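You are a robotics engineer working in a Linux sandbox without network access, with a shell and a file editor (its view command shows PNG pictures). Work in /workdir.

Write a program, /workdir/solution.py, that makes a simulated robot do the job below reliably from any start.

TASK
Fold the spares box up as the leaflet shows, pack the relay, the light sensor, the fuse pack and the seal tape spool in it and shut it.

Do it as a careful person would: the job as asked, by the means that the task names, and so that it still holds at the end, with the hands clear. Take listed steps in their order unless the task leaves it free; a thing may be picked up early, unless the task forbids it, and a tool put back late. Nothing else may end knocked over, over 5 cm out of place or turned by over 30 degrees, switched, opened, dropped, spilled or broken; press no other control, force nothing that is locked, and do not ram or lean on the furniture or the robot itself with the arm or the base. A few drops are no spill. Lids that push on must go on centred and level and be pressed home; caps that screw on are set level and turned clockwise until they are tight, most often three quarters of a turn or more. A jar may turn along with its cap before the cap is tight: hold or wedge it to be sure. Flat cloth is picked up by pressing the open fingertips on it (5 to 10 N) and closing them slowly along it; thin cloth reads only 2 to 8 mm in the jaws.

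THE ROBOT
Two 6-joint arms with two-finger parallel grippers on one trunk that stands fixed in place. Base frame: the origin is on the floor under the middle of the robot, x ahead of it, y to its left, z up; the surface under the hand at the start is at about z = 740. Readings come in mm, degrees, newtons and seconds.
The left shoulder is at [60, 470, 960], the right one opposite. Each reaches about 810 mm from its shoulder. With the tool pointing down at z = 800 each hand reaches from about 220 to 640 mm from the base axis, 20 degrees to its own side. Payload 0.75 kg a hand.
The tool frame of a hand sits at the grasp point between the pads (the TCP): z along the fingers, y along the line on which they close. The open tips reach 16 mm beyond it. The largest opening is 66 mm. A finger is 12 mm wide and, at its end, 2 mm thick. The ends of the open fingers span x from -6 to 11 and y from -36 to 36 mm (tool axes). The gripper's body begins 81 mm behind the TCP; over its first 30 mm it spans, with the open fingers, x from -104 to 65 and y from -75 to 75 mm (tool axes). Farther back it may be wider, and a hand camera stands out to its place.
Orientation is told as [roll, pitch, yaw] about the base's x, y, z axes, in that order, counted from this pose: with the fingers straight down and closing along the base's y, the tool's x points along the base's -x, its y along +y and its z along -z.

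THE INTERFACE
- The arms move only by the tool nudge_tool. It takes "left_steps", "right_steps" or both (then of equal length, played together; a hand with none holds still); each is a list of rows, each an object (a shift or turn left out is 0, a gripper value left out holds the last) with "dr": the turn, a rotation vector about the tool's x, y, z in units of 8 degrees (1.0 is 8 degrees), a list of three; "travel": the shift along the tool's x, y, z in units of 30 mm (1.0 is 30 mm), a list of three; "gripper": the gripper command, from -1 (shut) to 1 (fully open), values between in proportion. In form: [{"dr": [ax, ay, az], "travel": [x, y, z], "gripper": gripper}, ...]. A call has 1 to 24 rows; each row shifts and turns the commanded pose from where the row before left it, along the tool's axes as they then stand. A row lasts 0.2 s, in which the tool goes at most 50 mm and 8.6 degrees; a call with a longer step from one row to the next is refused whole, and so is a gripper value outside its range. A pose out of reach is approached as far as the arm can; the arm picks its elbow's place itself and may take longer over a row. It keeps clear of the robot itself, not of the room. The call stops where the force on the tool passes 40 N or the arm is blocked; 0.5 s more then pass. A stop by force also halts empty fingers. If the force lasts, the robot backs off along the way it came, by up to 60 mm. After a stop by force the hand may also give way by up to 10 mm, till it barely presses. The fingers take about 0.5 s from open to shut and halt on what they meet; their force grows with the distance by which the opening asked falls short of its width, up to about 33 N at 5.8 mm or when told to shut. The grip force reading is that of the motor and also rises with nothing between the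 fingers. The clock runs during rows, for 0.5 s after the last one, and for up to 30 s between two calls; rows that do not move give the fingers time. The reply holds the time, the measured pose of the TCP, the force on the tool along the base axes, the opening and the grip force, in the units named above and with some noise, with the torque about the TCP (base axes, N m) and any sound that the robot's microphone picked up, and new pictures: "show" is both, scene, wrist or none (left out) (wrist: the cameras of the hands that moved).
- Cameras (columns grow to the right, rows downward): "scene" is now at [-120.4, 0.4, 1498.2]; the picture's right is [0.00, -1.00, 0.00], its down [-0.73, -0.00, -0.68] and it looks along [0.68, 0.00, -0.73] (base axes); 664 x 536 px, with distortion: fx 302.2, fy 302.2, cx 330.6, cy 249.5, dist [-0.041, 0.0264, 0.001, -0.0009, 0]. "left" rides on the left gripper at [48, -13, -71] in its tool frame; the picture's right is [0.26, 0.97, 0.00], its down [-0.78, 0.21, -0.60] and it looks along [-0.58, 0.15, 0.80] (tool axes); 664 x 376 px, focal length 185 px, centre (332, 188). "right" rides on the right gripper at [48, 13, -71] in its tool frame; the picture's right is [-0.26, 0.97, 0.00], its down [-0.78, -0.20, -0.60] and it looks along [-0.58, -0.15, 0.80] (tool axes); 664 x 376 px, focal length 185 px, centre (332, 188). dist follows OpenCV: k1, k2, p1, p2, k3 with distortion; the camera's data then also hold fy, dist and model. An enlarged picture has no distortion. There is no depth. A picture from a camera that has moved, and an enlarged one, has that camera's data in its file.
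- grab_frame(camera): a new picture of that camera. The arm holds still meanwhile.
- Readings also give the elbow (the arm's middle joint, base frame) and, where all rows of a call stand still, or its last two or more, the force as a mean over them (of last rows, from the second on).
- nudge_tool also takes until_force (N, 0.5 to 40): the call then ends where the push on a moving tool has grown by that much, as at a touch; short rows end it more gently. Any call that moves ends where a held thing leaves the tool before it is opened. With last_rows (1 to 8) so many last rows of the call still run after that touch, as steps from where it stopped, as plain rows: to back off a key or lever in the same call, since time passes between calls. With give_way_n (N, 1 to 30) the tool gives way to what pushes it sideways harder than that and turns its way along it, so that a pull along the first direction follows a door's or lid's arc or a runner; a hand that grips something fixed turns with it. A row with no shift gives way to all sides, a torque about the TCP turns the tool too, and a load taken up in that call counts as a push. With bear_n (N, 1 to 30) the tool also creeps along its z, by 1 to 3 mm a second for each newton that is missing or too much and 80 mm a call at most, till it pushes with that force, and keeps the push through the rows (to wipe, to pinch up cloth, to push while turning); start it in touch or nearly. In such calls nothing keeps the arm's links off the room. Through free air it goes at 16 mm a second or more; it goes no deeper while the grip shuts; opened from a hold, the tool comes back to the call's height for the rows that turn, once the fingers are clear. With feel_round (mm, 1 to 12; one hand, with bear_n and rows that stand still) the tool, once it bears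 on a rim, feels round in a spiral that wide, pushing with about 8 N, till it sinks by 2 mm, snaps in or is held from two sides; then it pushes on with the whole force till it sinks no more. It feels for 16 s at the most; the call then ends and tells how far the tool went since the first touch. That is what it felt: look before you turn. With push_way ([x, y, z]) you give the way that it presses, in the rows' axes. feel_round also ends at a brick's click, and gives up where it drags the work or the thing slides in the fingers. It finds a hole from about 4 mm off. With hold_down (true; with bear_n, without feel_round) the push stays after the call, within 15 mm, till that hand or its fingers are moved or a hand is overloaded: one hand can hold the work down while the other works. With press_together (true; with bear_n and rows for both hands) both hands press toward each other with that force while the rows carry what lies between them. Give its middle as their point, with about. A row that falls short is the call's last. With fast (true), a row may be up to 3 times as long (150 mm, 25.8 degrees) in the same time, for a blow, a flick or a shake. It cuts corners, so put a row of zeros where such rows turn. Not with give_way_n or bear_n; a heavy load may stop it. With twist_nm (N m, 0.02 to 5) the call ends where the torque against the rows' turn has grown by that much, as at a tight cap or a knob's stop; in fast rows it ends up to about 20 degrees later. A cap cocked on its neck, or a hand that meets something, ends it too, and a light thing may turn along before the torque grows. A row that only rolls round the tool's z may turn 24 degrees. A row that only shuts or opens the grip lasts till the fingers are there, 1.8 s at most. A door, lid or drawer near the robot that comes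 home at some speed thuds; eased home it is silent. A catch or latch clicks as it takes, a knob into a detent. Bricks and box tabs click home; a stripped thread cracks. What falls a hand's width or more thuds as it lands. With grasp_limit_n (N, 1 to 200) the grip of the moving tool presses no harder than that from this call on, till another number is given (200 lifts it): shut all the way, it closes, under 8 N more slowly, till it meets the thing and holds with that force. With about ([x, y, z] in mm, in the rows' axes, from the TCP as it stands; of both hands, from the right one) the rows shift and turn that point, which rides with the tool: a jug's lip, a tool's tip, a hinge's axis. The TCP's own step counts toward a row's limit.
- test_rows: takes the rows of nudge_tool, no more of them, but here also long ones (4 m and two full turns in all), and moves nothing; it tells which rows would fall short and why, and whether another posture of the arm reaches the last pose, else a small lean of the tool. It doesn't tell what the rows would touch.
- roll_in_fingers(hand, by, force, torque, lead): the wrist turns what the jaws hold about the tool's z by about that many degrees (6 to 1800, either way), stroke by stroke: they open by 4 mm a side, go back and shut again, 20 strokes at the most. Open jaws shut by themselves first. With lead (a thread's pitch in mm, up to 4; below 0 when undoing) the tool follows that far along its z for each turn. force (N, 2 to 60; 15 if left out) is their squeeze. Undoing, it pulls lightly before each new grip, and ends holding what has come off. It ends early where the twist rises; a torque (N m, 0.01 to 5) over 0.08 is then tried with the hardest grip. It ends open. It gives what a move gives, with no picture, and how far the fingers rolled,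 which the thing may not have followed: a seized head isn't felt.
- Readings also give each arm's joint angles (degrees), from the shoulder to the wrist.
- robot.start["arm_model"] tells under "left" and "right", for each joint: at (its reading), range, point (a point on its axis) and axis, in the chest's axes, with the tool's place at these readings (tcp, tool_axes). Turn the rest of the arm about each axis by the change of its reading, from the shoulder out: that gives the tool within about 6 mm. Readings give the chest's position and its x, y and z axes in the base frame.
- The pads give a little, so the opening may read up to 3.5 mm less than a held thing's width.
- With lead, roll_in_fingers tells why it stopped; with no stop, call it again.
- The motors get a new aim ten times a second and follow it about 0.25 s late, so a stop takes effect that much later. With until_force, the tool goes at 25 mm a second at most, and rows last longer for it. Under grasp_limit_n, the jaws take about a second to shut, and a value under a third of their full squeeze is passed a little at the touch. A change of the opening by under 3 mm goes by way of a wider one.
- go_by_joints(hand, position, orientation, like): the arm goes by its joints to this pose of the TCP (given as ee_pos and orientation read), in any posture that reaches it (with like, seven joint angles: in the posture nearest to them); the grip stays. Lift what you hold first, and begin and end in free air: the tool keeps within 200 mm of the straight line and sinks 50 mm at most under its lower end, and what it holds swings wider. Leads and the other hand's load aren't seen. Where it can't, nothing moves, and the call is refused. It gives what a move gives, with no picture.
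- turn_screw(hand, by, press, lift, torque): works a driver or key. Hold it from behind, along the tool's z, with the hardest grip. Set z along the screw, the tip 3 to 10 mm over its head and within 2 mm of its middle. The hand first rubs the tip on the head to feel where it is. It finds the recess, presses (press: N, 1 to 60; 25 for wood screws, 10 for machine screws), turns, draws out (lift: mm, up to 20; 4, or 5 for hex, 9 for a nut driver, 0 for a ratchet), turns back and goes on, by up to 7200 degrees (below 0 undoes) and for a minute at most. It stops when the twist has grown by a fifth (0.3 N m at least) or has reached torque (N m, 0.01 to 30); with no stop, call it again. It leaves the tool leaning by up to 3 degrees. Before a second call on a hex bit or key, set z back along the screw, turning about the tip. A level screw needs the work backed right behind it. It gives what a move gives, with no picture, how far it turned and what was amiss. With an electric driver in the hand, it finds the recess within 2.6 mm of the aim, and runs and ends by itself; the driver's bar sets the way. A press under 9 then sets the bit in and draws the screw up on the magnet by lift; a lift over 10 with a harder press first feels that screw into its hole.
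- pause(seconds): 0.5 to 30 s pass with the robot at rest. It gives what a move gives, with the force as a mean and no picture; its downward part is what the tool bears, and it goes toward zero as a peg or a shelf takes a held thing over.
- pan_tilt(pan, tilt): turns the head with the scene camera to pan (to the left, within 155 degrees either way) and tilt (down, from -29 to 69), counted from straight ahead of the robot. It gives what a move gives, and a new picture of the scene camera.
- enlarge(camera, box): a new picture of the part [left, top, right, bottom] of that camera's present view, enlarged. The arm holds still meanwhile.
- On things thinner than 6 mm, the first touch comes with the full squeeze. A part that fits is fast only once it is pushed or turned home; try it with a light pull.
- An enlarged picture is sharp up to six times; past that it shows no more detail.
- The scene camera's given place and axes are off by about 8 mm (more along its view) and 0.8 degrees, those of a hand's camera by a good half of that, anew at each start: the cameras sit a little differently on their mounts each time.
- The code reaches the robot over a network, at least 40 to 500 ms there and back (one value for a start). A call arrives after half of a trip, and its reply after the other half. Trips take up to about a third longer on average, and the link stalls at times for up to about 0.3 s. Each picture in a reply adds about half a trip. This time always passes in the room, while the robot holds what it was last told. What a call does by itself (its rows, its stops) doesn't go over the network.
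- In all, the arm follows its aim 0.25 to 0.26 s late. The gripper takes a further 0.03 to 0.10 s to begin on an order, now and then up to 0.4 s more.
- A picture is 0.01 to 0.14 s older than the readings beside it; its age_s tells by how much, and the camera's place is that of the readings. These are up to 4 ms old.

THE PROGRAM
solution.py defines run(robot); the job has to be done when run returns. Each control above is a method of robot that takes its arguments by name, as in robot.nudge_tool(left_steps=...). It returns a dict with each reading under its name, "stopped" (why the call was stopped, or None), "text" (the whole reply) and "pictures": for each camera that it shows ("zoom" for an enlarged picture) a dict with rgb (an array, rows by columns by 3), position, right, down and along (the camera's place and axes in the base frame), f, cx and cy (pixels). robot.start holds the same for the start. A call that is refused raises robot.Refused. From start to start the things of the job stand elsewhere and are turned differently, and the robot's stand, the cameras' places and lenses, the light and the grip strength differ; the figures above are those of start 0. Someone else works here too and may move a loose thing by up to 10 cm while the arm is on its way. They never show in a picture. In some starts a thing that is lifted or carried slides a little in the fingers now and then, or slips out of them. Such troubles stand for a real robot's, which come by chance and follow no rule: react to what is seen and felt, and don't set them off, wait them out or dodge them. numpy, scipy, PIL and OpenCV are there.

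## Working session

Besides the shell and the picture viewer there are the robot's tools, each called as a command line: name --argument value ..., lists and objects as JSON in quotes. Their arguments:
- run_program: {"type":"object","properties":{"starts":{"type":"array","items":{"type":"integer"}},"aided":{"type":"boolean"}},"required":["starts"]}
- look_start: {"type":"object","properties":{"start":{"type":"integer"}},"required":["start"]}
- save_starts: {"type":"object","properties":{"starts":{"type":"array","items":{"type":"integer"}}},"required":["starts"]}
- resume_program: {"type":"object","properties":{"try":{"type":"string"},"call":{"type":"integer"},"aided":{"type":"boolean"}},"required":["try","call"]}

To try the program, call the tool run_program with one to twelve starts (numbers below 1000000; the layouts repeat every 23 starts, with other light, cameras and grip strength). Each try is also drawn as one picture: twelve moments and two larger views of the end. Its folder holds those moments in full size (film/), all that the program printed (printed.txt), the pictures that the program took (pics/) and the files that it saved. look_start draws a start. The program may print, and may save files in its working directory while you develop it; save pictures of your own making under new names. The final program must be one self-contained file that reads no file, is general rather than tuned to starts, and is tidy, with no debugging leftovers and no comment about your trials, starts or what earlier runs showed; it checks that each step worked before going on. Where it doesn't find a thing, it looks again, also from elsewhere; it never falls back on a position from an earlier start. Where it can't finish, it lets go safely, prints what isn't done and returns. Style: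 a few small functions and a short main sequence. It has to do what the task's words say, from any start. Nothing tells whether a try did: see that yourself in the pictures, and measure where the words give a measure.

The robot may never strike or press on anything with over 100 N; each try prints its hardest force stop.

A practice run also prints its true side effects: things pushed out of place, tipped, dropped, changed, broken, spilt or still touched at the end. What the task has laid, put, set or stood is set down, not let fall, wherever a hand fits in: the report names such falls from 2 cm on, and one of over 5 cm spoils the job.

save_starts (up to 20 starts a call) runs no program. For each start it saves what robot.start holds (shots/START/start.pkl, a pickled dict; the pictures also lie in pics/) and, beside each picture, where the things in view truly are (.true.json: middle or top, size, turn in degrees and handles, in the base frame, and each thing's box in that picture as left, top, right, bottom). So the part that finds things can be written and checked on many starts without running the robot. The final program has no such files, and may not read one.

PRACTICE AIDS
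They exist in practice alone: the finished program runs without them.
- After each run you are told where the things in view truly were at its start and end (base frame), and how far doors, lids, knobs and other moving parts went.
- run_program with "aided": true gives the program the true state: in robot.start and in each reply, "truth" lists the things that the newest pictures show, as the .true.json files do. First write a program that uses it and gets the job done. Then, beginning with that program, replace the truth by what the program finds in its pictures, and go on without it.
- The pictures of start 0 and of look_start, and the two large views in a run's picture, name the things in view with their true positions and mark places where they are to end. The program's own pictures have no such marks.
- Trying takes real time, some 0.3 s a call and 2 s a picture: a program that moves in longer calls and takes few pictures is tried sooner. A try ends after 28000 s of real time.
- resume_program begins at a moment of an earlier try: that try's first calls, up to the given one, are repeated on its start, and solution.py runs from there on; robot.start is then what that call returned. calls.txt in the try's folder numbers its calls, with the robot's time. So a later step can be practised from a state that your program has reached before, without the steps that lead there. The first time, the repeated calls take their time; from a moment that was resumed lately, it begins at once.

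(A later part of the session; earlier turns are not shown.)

resume_program --try "072_start2" --call 272 --aided true

```text
start 2: the program ran to its end; ended at 626 s after 124 calls; force stops 0; side effects: relay was let fall 4 cm into its place; picture: runs/076_start2/film.png
truly, at the start (base frame, mm): spares box middle [457.0, 67.0, 741.0], turned 166.0 degrees; relay middle [401.0, 311.0, 750.0], turned -75.0 degrees; spares box inside top [457.0, 66.0, 743.0], turned 166.0 degrees; light sensor middle [487.0, 387.0, 749.0], turned 1.0 degrees; fuse pack middle [388.0, -372.0, 749.0], turned -128.0 degrees; seal tape spool middle [557.0, -294.0, 748.0], turned -43.0 degrees; spares box lid middle [412.0, -113.0, 741.0], turned to -0.0 degrees (shut 90.0, open 0.0); spares box right lid wing middle [314.0, -92.0, 741.0], turned to 0.0 degrees (shut 90.0, open 0.0); spares box right front ear middle [374.0, 189.0, 741.0], turned to -0.0 degrees (shut 90.0, open 0.0); spares box lid flap middle [391.0, -197.0, 741.0], turned to 0.0 degrees (shut 90.0, open 0.0); spares box back wall middle [434.0, -26.0, 741.0], turned to -0.0 degrees (shut 90.0, open 0.0); spares box right side middle [350.0, 94.0, 741.0], turned to 0.0 degrees (shut 90.0, open 0.0); spares box left lid wing middle [509.0, -141.0, 741.0], turned to 0.0 degrees (shut 90.0, open 0.0); spares box front wall middle [480.0, 160.0, 741.0], turned to -0.0 degrees (shut 90.0, open 0.0); spares box wall top middle [487.0, 187.0, 741.0], turned to -0.0 degrees (shut 90.0, open 0.0); spares box right back ear middle [327.0, 2.0, 741.0], turned to 0.0 degrees (shut 90.0, open 0.0)
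truly, at the end (base frame, mm): spares box middle [411.0, 12.0, 741.0], turned -180.0 degrees; relay middle [396.0, 149.0, 761.0], turned -87.0 degrees; spares box inside top [411.0, 10.0, 743.0], turned -180.0 degrees; light sensor middle [487.0, 387.0, 749.0], turned 1.0 degrees; fuse pack middle [388.0, -372.0, 749.0], turned -128.0 degrees; seal tape spool middle [557.0, -294.0, 748.0], turned -43.0 degrees; spares box wall top middle [411.0, 81.0, 789.0], turned to 93.2 degrees (shut 90.0, open 0.0); spares box right lid wing middle [311.0, -177.0, 742.0], turned to 0.0 degrees (shut 90.0, open 0.0); spares box lid flap middle [412.0, -260.0, 742.0], turned to -0.0 degrees (shut 90.0, open 0.0); spares box lid middle [412.0, -174.0, 742.0], turned to 0.0 degrees (shut 90.0, open 0.0); spares box front wall middle [411.0, 84.0, 766.0], turned to 89.4 degrees (shut 90.0, open 0.0); spares box inner wall middle [411.0, 77.0, 765.0], turned to 86.0 degrees (shut 90.0, open 0.0); spares box right back ear middle [352.0, -53.0, 765.0], turned to 97.8 degrees (shut 90.0, open 0.0); spares box back wall middle [411.0, -84.0, 741.0], turned to -0.0 degrees (shut 90.0, open 0.0); spares box right side middle [325.0, 12.0, 766.0], turned to 90.5 degrees (shut 90.0, open 0.0); spares box left lid wing middle [512.0, -177.0, 742.0], turned to 0.0 degrees (shut 90.0, open 0.0)
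truly, parts that move: spares box lid turns from 90 (shut) to 0 (open) degrees: -0 at the start, -0.1 to 0.1 on the way, 0 at the end; spares box right lid wing turns from 90 (shut) to 0 (open) degrees: 0 at the start, 0 to 0 on the way, 0 at the end; spares box right front ear turns from 90 (shut) to 0 (open) degrees: -0 at the start, -73.6 to 164.6 on the way, 89.6 at the end; spares box lid flap turns from 90 (shut) to 0 (open) degrees: 0 at the start, 0 to 0 on the way, -0 at the end; spares box back wall turns from 90 (shut) to 0 (open) degrees: -0 at the start, -1 to 0.4 on the way, -0 at the end; spares box right side turns from 90 (shut) to 0 (open) degrees: 0 at the start, 0 to 160.3 on the way, 90.5 at the end; spares box left lid wing turns from 90 (shut) to 0 (open) degrees: 0 at the start, 0 to 0 on the way, 0 at the end; spares box front wall turns from 90 (shut) to 0 (open) degrees: -0 at the start, -0 to 91.3 on the way, 89.4 at the end
take[ 16.3 -294.5]g26 moved7 [spoilt relay [ 18.7 -90.2 0. ]]
294 packing relay: drag[ 18.5 -90.8]by[ -0. -37.4] [packing the relay: the hand's camera does not see it] [packing the relay: not yet] [packing the relay: the hand's camera does not see it] [packing the relay: not yet] [packing the relay: the hand's camera does not see it] dinf [packing the relay: not yet] [packing the relay: the hand's camera does not see it] dinf [packing the relay: not yet] [packing the relay: the hand's camera does not see it] dinf [packing the relay: not yet] [Not done packing the relay]
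396 calls 624 s
```

```bash
cd /workdir && wc -l src/*.py && cat mk.sh && cat src/a.py
```

```text
  371 src/a.py
  316 src/b.py
  778 src/c.py
   97 src/dev.py
 1562 total
#!/bin/bash
# mk.sh [plain | run call 'python steps'] ; env STOP
cd /workdir; cat src/a.py src/b.py src/c.py > solution.py
[ "$1" == plain ] && sed -i "/^ *#D /d" solution.py && exit
python3 - "$@" <<'P'
import sys,glob,pickle,base64,os,re
s=open('solution.py').read()
s=re.sub(r'^( *)#D (.*)$',r'\1\2',s,flags=re.M)+open('src/dev.py').read()
if os.environ.get('STOP'): s+=f"STOP={os.environ['STOP']!r}\n"
if os.environ.get("TRIES"): s+=f"TRIES={os.environ['TRIES']}\n"
if len(sys.argv)>1:
    f=open(glob.glob(f'runs/{sys.argv[1]}*/states.pkl')[0],'rb')
    while True:
        S=pickle.load(f)
        if S['n']==int(sys.argv[2]): break
    s+=f"RESUME=pickle.loads(base64.b64decode({base64.b64encode(pickle.dumps(S))!r}))\ndef steps(job):\n    "+sys.argv[3].replace('\\n','\n    ')+'\n'
open('solution.py','w').write(s)
P
"""Fold the spares box, pack the four spares in it and shut it.

Lengths are in mm, angles in degrees, forces in newtons. Box coordinates start under the middle
of the box's floor: u runs towards the robot, v towards the lid and w upwards.
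"""
from collections import namedtuple
from functools import partial
from itertools import count, product

import cv2
import numpy as np
from scipy.ndimage import map_coordinates
from scipy.optimize import least_squares, minimize
from scipy.spatial.transform import Rotation


class Trouble(Exception):
    """A move or a check went wrong; the step can be tried again."""


class Unfinished(Exception):
    """A step has used up its tries."""


# ---------------------------------------------------------------- geometry

def vec(*values):
    return np.array(values, float)


TABLE = 740.0
ZERO, U, V, UP, DOWN = vec(0, 0, 0), vec(1, 0, 0), vec(0, 1, 0), vec(0, 0, 1), vec(0, 0, -1)
norm = np.linalg.norm


def turn(axis, angle=1.0):
    """Matrix of the turn about an axis, or of a rotation vector."""
    return cv2.Rodrigues(np.radians(axis * angle))[0]


def turn_vector(matrix):
    return Rotation.from_matrix(matrix).as_rotvec(degrees=True)


def wrap(angle):
    return (angle + 180) % 360 - 180


def bearing(direction):
    return np.degrees(np.arctan2(direction[1], direction[0]))


def slant(tilt, towards):
    """The direction that leans from straight down by tilt towards a bearing."""
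    return turn(UP, towards) @ turn(V, -tilt) @ DOWN


def tool_axes(z, x):
    """Tool axes with the fingers along z and the camera as nearly towards x as can be."""
    x = x - z * (x @ z)
    x = x / norm(x)
    return np.stack([x, np.cross(z, x), z], 1)


def leaning(tilt, towards):
    """Tool axes for leaning fingers that close level, with the camera underneath."""
    return tool_axes(slant(tilt, towards), turn(UP, towards) @ -U)


# The point between the fingertips, the tool's axes, the force to exert and the jaws' opening.
Pose = namedtuple("Pose", "tip axes push gap", defaults=(ZERO, 0.0))


def raised(pose, height):
    return pose._replace(tip=pose.tip + UP * height, push=ZERO)


def between(a, b, t):
    """The pose a share t of the way from a to b; the opening changes in steps of over 3 mm."""
    steps = max(1, int(abs(b.gap - a.gap) / 3.3))
    return Pose(a.tip + (b.tip - a.tip) * t, a.axes @ turn(turn_vector(a.axes.T @ b.axes), t),
                a.push + (b.push - a.push) * t, a.gap + (b.gap - a.gap) * round(steps * t) / steps)


def rows_between(a, b, step):
    """Number of rows that keeps shift, turn and change of force gentle."""
    turning = norm(turn_vector(a.axes.T @ b.axes)) / 6 + norm(b.push - a.push) / 4.5
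    return int(np.ceil(max(1, norm(b.tip - a.tip) / step, turning) - 1e-6))


# ---------------------------------------------------------------- arms

class Arm:
    """Kinematics of one arm, with the sag, friction and give of its soft joints."""

    LOW, HIGH = vec(-175, -104, 2, -175, -105, -175), vec(175, 70, 178, 175, 126, 175)
    GIVE = vec(.9, .3, .3, 1.5, .5, 4) / 1000     # degrees per N mm
    UPPER, FORE, HAND = vec(59.55, 0, 300), 300, 216
    TIP = vec(0, 0, 16)                           # fingertips, from the robot's grasp point
    UPRIGHT = np.diag([-1., 1, -1])

    def __init__(self, name, side):
        self.name, self.side = name, side
        self.shoulder = vec(60, 470 * side, 960)
        self.signs = vec(-1, 1, 1, -1, 1, -1) if side > 0 else np.ones(6)
        self.rest = Pose(vec(330, 260 * side, 1090), self.UPRIGHT)
        self.errors = np.zeros(15)   # joint offsets, camera shift, camera turn, base shift
        self.goal = self.rest
        self.joints = self.heading = self.command = None
        self.loaded = False

    def chain(self, q):
        """Points on the joints' axes, those axes, the tip and the tool's axes."""
        base = turn(UP, q[0])
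        upper = base @ turn(V, q[1])
        fore = upper @ turn(V, q[2])
        twist = fore @ turn(UP, q[3])
        tool = twist @ turn(V, q[4]) @ turn(UP, q[5])
        elbow = self.shoulder + upper @ self.UPPER
        wrist = elbow + fore[:, 2] * self.FORE
        return (np.array([self.shoulder, self.shoulder, elbow, wrist, wrist, wrist]),
                np.array([UP, base[:, 1], base[:, 1], fore[:, 2], twist[:, 1], tool[:, 2]]),
                wrist + tool[:, 2] * self.HAND, tool)

    def jacobian(self, q):
        points, axes, tip, _ = self.chain(q)
        return np.hstack([np.cross(axes, tip - points), axes]).T

    def true_place(self, q, errors=None):
        """Where tip and tool axes really are when the joints read q."""
        errors = self.errors if errors is None else errors
        tip, axes = self.chain(q + errors[:6])[2:]
        return tip + errors[12:], axes

    def camera(self, q, mount, errors=None):
        """Where the hand's camera really is, and its axes, from its nominal place on the tool."""
        errors = self.errors if errors is None else errors
        tip, axes = self.true_place(q, errors)
        return tip + axes @ (mount[0] + errors[6:9]), axes @ turn(errors[9:12]) @ mount[1]

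    def postures(self, pose):
        """Both sets of joint readings that give a pose; none if it is out of reach."""
        wrist = pose.tip - self.errors[12:] - pose.axes[:, 2] * self.HAND - self.shoulder
        a, b, d = norm(self.UPPER), self.FORE, norm(wrist)
        if d >= a + b:
            return []
        pan, slope = bearing(wrist), np.degrees(np.arccos(wrist[2] / d))
        upper = slope - np.degrees(np.arccos((a * a + d * d - b * b) / (2 * a * d))
                                   + np.arctan2(self.UPPER[0], self.UPPER[2]))
        fore = slope + np.degrees(np.arccos((b * b + d * d - a * a) / (2 * b * d)))
        m = (turn(UP, pan) @ turn(V, fore)).T @ pose.axes
        twist, roll = bearing(m[:, 2]), bearing((-m[2, 0], m[2, 1]))
        bend = np.degrees(np.arccos(np.clip(m[2, 2], -1, 1)))
        return [vec(pan, upper, fore - upper, *wrap(q)) - self.errors[:6]
                for q in (vec(twist, bend, roll), vec(twist + 180, -bend, roll + 180))]

    def margin(self, q):
        """Degrees to the nearest joint limit or to a straight wrist."""
        return min((q - self.LOW).min(), (self.HIGH - q).min(), abs(q[4]) - 5)

    def nearest(self, pose, q):
        return min(self.postures(pose), key=lambda p: np.abs(p - q).sum(), default=None)

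    def plan(self, poses):
        """The margin left along a path, and the posture to start it in."""
        path = list(poses[:1])
        for a, b in zip(poses, poses[1:]):
            n = rows_between(a._replace(push=ZERO), b._replace(push=ZERO), 40)
            path += [between(a, b, (i + 1) / n) for i in range(n)]
        best = -90, None
        for flipped, first in enumerate(self.postures(path[0])):
            q, room = first, 15
            for pose in path:
                before, q = q, self.nearest(pose, q)
                if q is None:
                    return -90, None
                room = min(room, self.margin(q), 35 - np.abs(q - before).max())
            if room - 3 * flipped > best[0]:
                best = room - 3 * flipped, first
        return best

    def lag(self, q):
        """How far the joints come to rest from their command, through weight and friction."""
        _, axes, _, tool = self.chain(q)
        upper, fore = np.sin(np.radians([q[1] + 11.2, q[1] + q[2]]))
        hand = axes @ np.cross(tool[:, 2], DOWN)
        sag = vec(0, .63 * upper + .78 * fore + .22 * hand[1], .59 * fore + .2 * hand[1],
                  .4 * hand[3], .4 * hand[4], 0)
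        return sag - vec(.2, .4 + .5 * upper, .47, .18, .17, .24) * self.heading

    def aim_at(self, q, pose):
        """Note and return the command (grasp point, axes) under which the arm settles at q."""
        give = self.GIVE * (self.jacobian(q)[:3].T @ pose.push)
        tip, axes = self.chain(q - self.lag(q) + give)[2:]
        self.joints, self.goal, self.command = q, pose, (tip - axes @ self.TIP, axes)
        return self.command

    def row_to(self, pose):
        """The next row of nudge_tool."""
        q = self.nearest(pose, self.joints)
        if q is None or (q < self.LOW).any() or (q > self.HIGH).any():
            raise Trouble(f"the {self.name} arm does not reach")
        self.heading = np.clip(self.heading + (q - self.joints) / .12, -1, 1)
        (point, axes), gap = self.command, self.goal.gap
        new_point, new_axes = self.aim_at(q, pose)
        row = {"travel": list(axes.T @ (new_point - point) / 30),
               "dr": list(turn_vector(axes.T @ new_axes) / 8)}
        return row if pose.gap == gap else dict(row, gripper=pose.gap / 33 - 1)

    def read(self, reply):
        """The joint readings, sharpened by the reading of the tool's pose."""
        axes = Rotation.from_euler("xyz", reply[self.name + "_orientation"], degrees=True)
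        axes = axes.as_matrix() @ self.UPRIGHT
        tip = reply[self.name + "_ee_pos"] + axes @ self.TIP
        q = np.delete(reply[self.name + "_joint angles"], 2) * self.signs
        weights = vec(1, 1, 1, 150, 150, 150)
        for _ in range(2):
            now, now_axes = self.chain(q)[2:]
            miss = np.r_[tip - now, np.radians(turn_vector(axes @ now_axes.T))] * weights
            jac = np.radians(self.jacobian(q)) * weights[:, None]
            q = q + np.linalg.solve(jac.T @ jac + .05 * np.eye(6), jac.T @ miss)
        return q

    def restart(self, reply):
        """Take the command to be where the arm now stands, as the robot does after a stop."""
        self.joints, self.heading = self.read(reply), np.zeros(6)
        tip, axes = self.chain(self.joints)[2:]
        self.command = tip - axes @ self.TIP, axes
        self.goal = Pose(*self.true_place(self.joints), ZERO, self.goal.gap)


class Hands:
    """Moves the two arms and keeps the robot's latest readings."""

    def __init__(self, robot):
        self.robot, self.reply = robot, robot.start
        self.arms = Arm("left", 1), Arm("right", -1)
        self.clicks = 0
        for arm in self.arms:
            arm.goal = arm.goal._replace(gap=66)
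            arm.restart(self.reply)

    def call(self, control, **arguments):
        try:
            self.reply = getattr(self.robot, control)(**arguments)
        except self.robot.Refused as why:
            raise Trouble(f"refused: {why}") from why
        self.clicks += self.reply["text"].count("click")
        if self.reply["stopped"]:
            raise Trouble(self.reply["stopped"].split(" (the readings")[0])

    def other(self, arm):
        return self.arms[arm is self.arms[0]]

    def tip(self, arm):
        return arm.true_place(arm.read(self.reply))[0]

    def gap(self, arm):
        return self.reply[arm.name + "_finger_gap"]

    def move(self, ways, step=12, rest=0, **options):
        """Lead each arm in ways through its poses along straight lines, all in step."""
        rows = {arm: [] for arm in ways}
        for poses in zip(*ways.values()):
            n = max(rows_between(arm.goal, pose, step) for arm, pose in zip(ways, poses))
            for arm, pose in zip(ways, poses):
                start = arm.goal
                rows[arm] += [arm.row_to(between(start, pose, (i + 1) / n)) for i in range(n)]
        rows = {arm.name + "_steps": steps + [{}] * rest for arm, steps in rows.items()}
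        for i in range(0, max(map(len, rows.values())), 24):
            self.call("nudge_tool", **options, **{name: steps[i:i + 24] for name, steps in rows.items()})

    def go(self, arm, *poses, **pace):
        self.move({arm: poses}, **pace)

    def grip(self, arm, gap):
        """Set the jaws' opening and return what they then measure."""
        if gap != arm.goal.gap:
            self.go(arm, arm.goal._replace(gap=gap), rest=3)
        return self.gap(arm)

    def lift(self, arm, height=80):
        self.go(arm, raised(arm.goal, 0), raised(arm.goal, height), step=20)

    def travel(self, arm, *poses):
        """Go by the joints to the first pose, in a posture from which the others can follow.

        Where that would swing the hand low, it goes by way of its resting place.
        """
        room, q = arm.plan(poses)
        if room < 0:
            raise Trouble(f"the {arm.name} arm does not reach")
        heights = [arm.chain(joints)[2][2] for joints in np.linspace(arm.joints, q, 12)]
        if min(heights) < min(heights[0] - 15, heights[-1] - 15, TABLE + 100):
            self.swing(arm, arm.rest, arm.plan([arm.rest])[1])
        self.swing(arm, poses[0], q)
        self.grip(arm, poses[0].gap)

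    def swing(self, arm, pose, q):
        arm.heading = np.clip((q - arm.joints) / 2, -1, 1)
        point, axes = arm.aim_at(q, pose._replace(gap=arm.goal.gap))
        angles = Rotation.from_matrix(axes @ arm.UPRIGHT).as_euler("xyz", degrees=True)
        self.call("go_by_joints", hand=arm.name, position=list(point), orientation=list(angles),
                  like=list(np.insert(q * arm.signs, 2, 0)))

    def hover(self, arm, *poses, height=80):
        self.travel(arm, raised(poses[0], height), *poses)

    def park(self):
        """Take both hands, the higher one first, out of the scene camera's way."""
        for arm in sorted(self.arms, key=lambda arm: -arm.goal.tip[2]):
            if norm(arm.goal.tip - arm.rest.tip) > 1:
                self.travel(arm, arm.rest._replace(gap=arm.goal.gap))

    def press(self, arm, force):
        """Push down harder or softer till the hand reads that force."""
        for _ in range(4):
            missing = force - self.reply[arm.name + "_contact_force"][2]
            if abs(missing) < 1.5:
                break
            self.go(arm, arm.goal._replace(push=arm.goal.push + DOWN * missing), rest=1)

    def work(self, arm, *poses, **pace):
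        """Move one hand while the other, which holds the box down, braces against its push."""
        holder = self.other(arm)
        braced = [holder.goal._replace(push=vec(*-pose.push[:2] / 2, holder.goal.push[2]))
                  for pose in poses]
        self.move({arm: poses, holder: braced}, **pace)

    def trace(self, arm, poses, step, most):
        """Work through poses one by one, learning the push that keeps the tip on them."""
        extra = ZERO
        for pose in poses:
            push = pose.push + extra
            push = push * min(1, most / (norm(push) + 1e-6))
            self.work(arm, pose._replace(push=push), step=step)
            jac = arm.jacobian(arm.joints)[:3]
            softness = np.radians(jac * arm.GIVE) @ jac.T + .3 * np.eye(3)
            more = .7 * np.linalg.solve(softness, pose.tip - self.tip(arm))
            extra = push - pose.push + more * min(1, 4 / (norm(more) + 1e-6))

    def recover(self):
        for _ in range(3):
            try:
                self.let_go()
                return self.park()
            except Trouble as why:
                print(f"letting go: {why}")
        raise Unfinished("getting the hands clear")

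    def let_go(self):
        """After trouble: set down what is carried, open pinching jaws and rise clear."""
        for arm in self.arms:
            arm.restart(self.reply)
        for arm in self.arms:
            if self.gap(arm) > 1.5:
                if arm.loaded:
                    self.set_down(arm)
                gap = min(66, self.gap(arm) + (12 if arm.loaded else 36))
                self.go(arm, arm.goal._replace(gap=gap), rest=3, grasp_limit_n=200)
            arm.loaded = False
            if arm.goal.tip[2] < TABLE + 100:
                self.lift(arm, TABLE + 110 - arm.goal.tip[2])

    def set_down(self, arm):
        """Lower the hand till what it carries touches something."""
        way = arm.goal.axes.T @ DOWN * (arm.goal.tip[2] - TABLE - 4) / 24 / 30
        self.reply = self.robot.nudge_tool(until_force=8, **{arm.name + "_steps": [{"travel": list(way)}] * 24})
        arm.restart(self.reply)
```

```bash
cd /workdir && cat src/b.py
```

```text
# ---------------------------------------------------------------- the box and the spares

def strip(v0, v1, half0, half1=None):
    """Corners of a panel that lies across the blank, its hinge first."""
    half1 = half1 or half0
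    return [(-half0, v0), (half0, v0), (half1, v1), (-half1, v1)]


def blank_panels():
    """Each panel's parent and its corners on the flat blank, its hinge first."""
    panels = {"floor": (None, strip(-71.6, 71.6, 86.6)),
              "front wall": ("floor", strip(-71.6, -119.6, 85.5)),
              "wall top": ("front wall", strip(-119.6, -126.4, 83.7)),
              "inner wall": ("wall top", strip(-126.4, -173.7, 83.7, 81)),
              "back wall": ("floor", strip(71.6, 119.6, 85.5)),
              "lid": ("back wall", strip(119.6, 252.7, 82)),
              "flap": ("lid", strip(252.7, 291.7, 76.8, 65.7))}
    for end, sign in ("near", 1), ("far", -1):
        side = end + " side"
        for name, parent, corners in (
                ("side", "floor", [(86.6, -68.2), (86.6, 68.2), (134.6, 68.2), (134.6, -68.2)]),
                ("front ear", side, [(132.5, -68.2), (90.5, -68.2), (90.5, -128.5), (122, -128.5), (132.5, -109.7)]),
                ("back ear", side, [(132.5, 68.2), (90.5, 68.2), (90.5, 123), (122, 123), (132.5, 103.4)]),
                ("wing", "lid", [(82, 245), (82, 126.4), (95, 132), (109, 148), (122, 171), (122, 229.7)])):
            panels[f"{end} {name}"] = parent, [(u * sign, v) for u, v in corners]
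    return {name: (parent, np.array([(u, v, 1.5) for u, v in corners]))
            for name, (parent, corners) in panels.items()}


def edges_of(corners):
    """Start, end and outward normal of each edge of a flat panel."""
    for a, b in zip(corners, np.roll(corners, -1, 0)):
        normal = np.cross(b - a, UP) / norm(b - a)
        yield a, b, normal * np.sign(normal @ (a - corners.mean(0)))


def on_blank(point):
    return any(cv2.pointPolygonTest(np.float32(corners[:, :2]), tuple(point[:2]), False) > 0
               for _, corners in PANELS.values())


PANELS = blank_panels()
HINGES = {name: np.cross(UP, next(edges_of(corners))[2]) for name, (_, corners) in PANELS.items()}
CUTS = {name: np.array([edge for edge in edges_of(corners) if not on_blank((edge[0] + edge[1]) / 2 + edge[2])])
        .reshape(-1, 3, 3) for name, (_, corners) in PANELS.items()}


class Box:
    """Where the box lies (x, y and the bearing of its v axis) and how far each fold is turned."""

    def __init__(self, place, angles=None):
        self.place = np.array(place, float)
        self.angles = dict(angles or dict.fromkeys(PANELS, 0.))
        self.origin = vec(*self.place[:2], TABLE)
        v = turn(UP, self.place[2]) @ U
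        self.axes = np.stack([np.cross(v, UP) * -np.sign(v[1]), v, UP], 1)

    def point(self, u, v, w=0):
        return self.origin + self.axes @ vec(u, v, w)

    def spot(self, place):
        """Box coordinates of a place on the table."""
        return (vec(*place[:2], TABLE) - self.origin) @ self.axes

    def panels(self):
        """For each panel the matrix and shift that take it from the flat blank into the room."""
        placed = {None: (self.axes, self.origin)}
        for name, (parent, corners) in PANELS.items():
            matrix, shift = placed[parent]
            folded = matrix @ turn(HINGES[name], self.angles[name])
            placed[name] = folded, shift + (matrix - folded) @ corners[0]
        del placed[None]
        return placed

    def pose(self, point, z, x=DOWN, push=ZERO, gap=0, finger=ZERO, edge=None):
        """The pose that puts the lower corner of the fingertips at a point in box coordinates.

        With finger, it is the inner face of the finger on that side; edge picks another spot
        along the fingertip's width.
        """
        axes = tool_axes(self.axes @ z, self.axes @ x)
        if edge is None:
            edge = 5 if abs(axes[2, 0]) < .1 else 11 if axes[2, 0] < 0 else -1
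        offset = vec(edge, np.sign(axes[:, 1] @ self.axes @ finger) * gap / 2, 0)
        return Pose(self.point(*point) - axes @ offset, axes, self.axes @ push, gap)

    def distance(self, other):
        """How far the blank's ends lie from those of another box."""
        return max(norm(self.point(0, v) - other.point(0, v)) for v in (-100, 200))


def block(length, width, height):
    return np.array([(x * length / 2, y * width / 2, z * height) for x in (-1, 1) for y in (-1, 1) for z in (0, 1)])


def disc(diameter, height):
    return np.array([turn(UP, a) @ vec(diameter / 2, 0, height) for a in range(0, 360, 15)])


# Hue range and shape of the coloured part, width in the jaws and place (u, v) in the box.
Spare = namedtuple("Spare", "name hues shape width slot")
SPARES = (Spare("relay", (10, 28), block(33, 27, 21), 27, (0, -19)),
          Spare("light sensor", (205, 235), block(45, 30, 18), 30, (-44, -12)),
          Spare("fuse pack", (115, 160), block(50, 32, 19), 32, (44, -13)),
          Spare("seal tape spool", (-12, 9), disc(50, 17), 50, (-6, 35)))


# ---------------------------------------------------------------- seeing

def best_fit(score, start, spread):
    """The values near start at which score is highest."""
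    for scale in 1, .15:
        simplex = start + np.vstack([0 * spread, np.diag(spread * scale)])
        start = minimize(lambda x: -score(x), start, method="Nelder-Mead",
                         options={"initial_simplex": simplex, "xatol": .1, "fatol": np.inf}).x
    return start


class View:
    """A picture, its camera's place and what its colours tell."""

    def __init__(self, picture, camera=None):
        self.position, self.axes = camera or (
            picture["position"], np.stack([picture[k] for k in ("right", "down", "along")], 1))
        self.focal, self.centre = picture["f"], vec(picture["cx"], picture["cy"])
        rgb = picture["rgb"].astype(np.float32)
        pale = rgb.min(2)
        rgb /= np.median(rgb[pale >= np.percentile(pale, 90)], 0)
        hue, self.saturation, self.value = cv2.split(cv2.cvtColor(rgb, cv2.COLOR_RGB2HSV))
        self.hue = (hue + 60) % 360 - 60
        self.warmth = cv2.GaussianBlur(rgb[..., 0] - rgb[..., 2], (0, 0), .8)
        card = np.clip((self.saturation - .18) / .1, -1, 1)
        other = (card > 0) & ((self.hue < 27) | (self.hue > 55))
        lit = np.clip((self.value - np.where(card > 0, .2, .42)) / .1, 0, 1)
        self.card = np.float32(np.where(other, 0, card) * lit)
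        self.shades = np.log(self.value[self.card > .5])
        around = cv2.morphologyEx(self.value, cv2.MORPH_CLOSE, np.ones((9, 9)))
        self.cuts = cv2.GaussianBlur((around - self.value) / (around + .2), (0, 0), 1.2) - .08

    def pixels(self, points):
        seen = (points - self.position) @ self.axes
        return seen[..., :2] / np.maximum(seen[..., 2:], 1) * self.focal + self.centre

    def spot(self, pixel, height=0):
        """The point at a height above the table that a pixel shows."""
        ray = self.axes @ vec(*(pixel - self.centre) / self.focal, 1)
        return self.position + ray * (TABLE + height - self.position[2]) / ray[2]

    def fine(self, points):
        """Pixels in the sixteenths that OpenCV draws with."""
        return np.int32(np.round(self.pixels(points) * 16))

    def cover(self, solids):
        """The mask of the pixels that some convex solids cover."""
        mask = np.zeros(self.card.shape, np.uint8)
        for corners in solids:
            cv2.fillConvexPoly(mask, cv2.convexHull(self.fine(corners)), 1, shift=4)
        return mask

    def match(self, box):
        """How well a box's outline and its dark cut edges agree with the picture."""
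        slabs, lines = [], np.zeros(self.card.shape, np.uint8)
        for name, (matrix, shift) in box.panels().items():
            corners = PANELS[name][1] @ matrix.T + shift
            slabs.append(np.vstack([corners + matrix[:, 2] * 1.5, corners - matrix[:, 2] * 1.5]))
            cuts = CUTS[name] @ matrix.T
            facing = cuts[:, 2] @ (self.position - corners[0]) > .2 * norm(self.position - corners[0])
            cv2.polylines(lines, list(self.fine(cuts[facing, :2] + shift)), False, 1, shift=4)
        return np.vdot(self.card, self.cover(slabs)) + 12 * np.vdot(self.cuts, lines)

    def shading(self, box):
        """How well the card's brightness is explained by giving each panel one shade."""
        faces = [PANELS[name][1] @ matrix.T + shift for name, (matrix, shift) in box.panels().items()]
        labels = np.zeros(self.card.shape, np.uint8)
        for i in np.argsort([face.mean(0) @ vec(-.1, 0, 1) for face in faces]):
            cv2.fillConvexPoly(labels, self.fine(faces[i]), int(i + 1), shift=4)
        labels = labels[self.card > .5]
        return (np.bincount(labels, self.shades) ** 2 / np.maximum(np.bincount(labels), 1)).sum()

    def likeness(self, box):
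        return self.match(box) + self.shading(box)

    def fit_place(self, box, spread):
        place = best_fit(lambda x: self.match(Box(x, box.angles)), box.place, vec(1, 1, .35) * spread)
        return Box(place, box.angles)

    def fit_folds(self, box, names):
        """The box with the named folds turned alike to where they match best."""
        def turned(angle):
            return Box(box.place, {**box.angles, **dict.fromkeys(names, angle)})
        rough = max(range(-45 if "ear" in names[0] else 0, 150, 3), key=lambda a: self.likeness(turned(a)))
        return max([box] + [turned(rough + d) for d in range(-2, 3)], key=self.likeness)

    def fit_lid(self, box):
        """The box with its place, back wall and lid fitted together, from open to shut."""
        def posed(x):
            return Box(x[:3], {**box.angles, "back wall": x[3], "lid": x[4]})
        return max((posed(best_fit(lambda x: self.match(posed(x)), vec(*box.place, *angles), vec(12, 12, 5, 10, 10)))
                    for angles in ((90, 90), (70, 70), (45, 45), (15, 0))), key=self.likeness)

    def fit_box(self, box, folds=()):
        """The box as this picture shows it; folds are groups of panels that may have turned."""
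        for names in folds:
            box = self.fit_folds(box, names)
        box = self.fit_place(box, 12)
        for names in folds:
            box = self.fit_folds(box, names)
        return self.fit_place(box, 2) if folds else box

    def agreement(self, box):
        """The share of the box's plainly seen outline area that is card in the picture."""
        mask = self.cover(PANELS[name][1] @ matrix.T + shift for name, (matrix, shift) in box.panels().items())
        return np.vdot(self.card > 0, mask * 1.) / max(np.vdot(np.abs(self.card) > 0, mask * 1.), mask.sum() / 3, 1)

    def find(self, spare, near=None):
        """x, y and bearing of a spare on the table or in the box, or None."""
        colour = ((self.hue > spare.hues[0]) & (self.hue < spare.hues[1])
                  & (self.saturation > (.5 if spare.hues[1] < 30 else .25)) & (self.value > .2))
        colour = cv2.morphologyEx(np.uint8(colour), cv2.MORPH_CLOSE, np.ones((5, 5)))
        best, found = 0, None
        for contour in cv2.findContours(colour, cv2.RETR_EXTERNAL, cv2.CHAIN_APPROX_SIMPLE)[0]:
            hull = cv2.convexHull(contour)
            blob = cv2.fillConvexPoly(np.zeros_like(colour), hull, 1) if cv2.contourArea(hull) > 30 else None
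            if blob is None:
                continue
            spot = self.spot(np.argwhere(blob).mean(0)[::-1], 12)
            if not (180 < spot[0] < 800 and abs(spot[1]) < 560) or (near is not None and norm(spot[:2] - near[:2]) > 130):
                continue
            size = blob.sum() / max(self.cover([spare.shape + vec(*spot[:2], TABLE)]).sum(), 1)
            ring = cv2.dilate(blob, np.ones((13, 13))) > blob
            merit = min(size, 1 / size) * (self.value[ring] > .35).mean()
            if merit > max(best, .3):
                best, found = merit, (blob, spot)
        return found and self.fit_spare(spare, *found)

    def fit_spare(self, spare, blob, spot):
        evidence = cv2.GaussianBlur(np.float32(np.where(blob, 1, -np.clip(self.value * 3, .3, 1))), (0, 0), 1)

        def score(x):
            return np.vdot(evidence, self.cover([spare.shape @ turn(UP, x[2]).T + vec(*x[:2], TABLE)]))
        return max((best_fit(score, vec(*spot[:2], angle), vec(4, 4, 20)) for angle in (0, 45, 90, 135)), key=score)

    def table_edge(self):
        """The least x at which the table is seen right across the middle."""
        grid = np.array([[(x, y, TABLE) for y in range(-200, 201, 10)] for x in range(150, 400)], float)
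        column, row = self.pixels(grid).transpose(2, 0, 1)
        bright = map_coordinates(self.value, [row, column], order=1, mode="nearest") > .45
        return 150 + np.argmax(bright.mean(1) > .9)

    def aim(self, box):
        """Turn the camera till the box's outline roughly matches the picture."""
        axes = self.axes

        def score(x):
            self.axes = axes @ turn(x)
            return self.match(box)
        self.axes = axes @ turn(best_fit(score, ZERO, vec(4, 4, 4)))

    def fit_blank(self, box):
        """The camera's place that fits the flat blank's edges in the picture, and its covariance.

        Returns None if too little of the outline is found.
        """
        points, normals = BLANK_RIM @ box.axes.T + box.origin, BLANK_NORMALS @ box.axes.T
        height, width = self.warmth.shape

        def seen(x, points):
            axes, position = shifted(self.position, self.axes, x)[::-1]
            local = (points - position) @ axes
            return local[:, :2] / np.maximum(local[:, 2:], 1) * self.focal + self.centre

        def sample(image, pixels):
            return map_coordinates(image, [pixels[..., 1], pixels[..., 0]], order=1, mode="nearest")

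        x = np.zeros(6)
        for reach in 30, 15, 8, 4, 3:
            start = seen(x, points)
            across = (seen(x, points + np.cross(normals, UP)) - start) @ vec((0, -1), (1, 0))
            across *= np.sign(((seen(x, points + normals) - start) * across).sum(1))[:, None]
            across /= norm(across, axis=1)[:, None] + 1e-9
            offsets = np.arange(-reach - 2, reach + 2.1, .5)
            profile = sample(self.warmth, start[:, None] + offsets[:, None] * across[:, None])
            drop = profile[:, :-4] - profile[:, 4:]
            peak = drop[:, 1:-1].argmax(1) + 1
            before, top, after = (drop[np.arange(len(drop)), peak + d] for d in (-1, 0, 1))
            fraction = np.clip((before - after) / np.minimum(before - 2 * top + after, -1e-6) / 2, -1, 1)
            edge = start + (offsets[peak + 2] + fraction / 2)[:, None] * across
            good = ((top > .06) & (sample(self.value, edge + 7 * across) > .7 * sample(self.value, edge - 3 * across))
                    & (edge > 3).all(1) & (edge < (width - 4, height - 4)).all(1))
            if good.sum() < 70:
                return None
            fit = least_squares(lambda y: np.r_[((seen(y, points[good]) - edge[good]) * across[good]).sum(1), (y - x) * .02],
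                                x, loss="cauchy", f_scale=reach / 6)
            x = fit.x
        if (np.abs(fit.fun[:-6]) < 1).mean() < .8:
            return None
        return shifted(self.position, self.axes, x), np.linalg.inv(fit.jac.T @ fit.jac)


def shifted(position, axes, x):
    """A camera shifted along and turned about its own axes; a unit of turn is 1 mm at 300 mm."""
    return position + axes @ x[:3], axes @ turn(np.degrees(x[3:] / 300))


def blank_rim():
    """Points on the upper edge of the flat blank's outline, and its outward normals there."""
    rim = [(a + (b - a) * s / norm(b - a) + UP * 1.5, normal)
           for name, cuts in CUTS.items() for a, b, normal in cuts
           if not on_blank((a + b) / 2 + 8 * normal) and not ("wing" in name and min(a[1], b[1]) < 170)
           for s in np.arange(3, norm(b - a) - 2.9, 4)]
    return np.array([(p, n) for p, n in rim if not (p[1] < -170 and 28 < abs(p[0]) < 67)]).transpose(1, 0, 2)


BLANK_RIM, BLANK_NORMALS = blank_rim()
```

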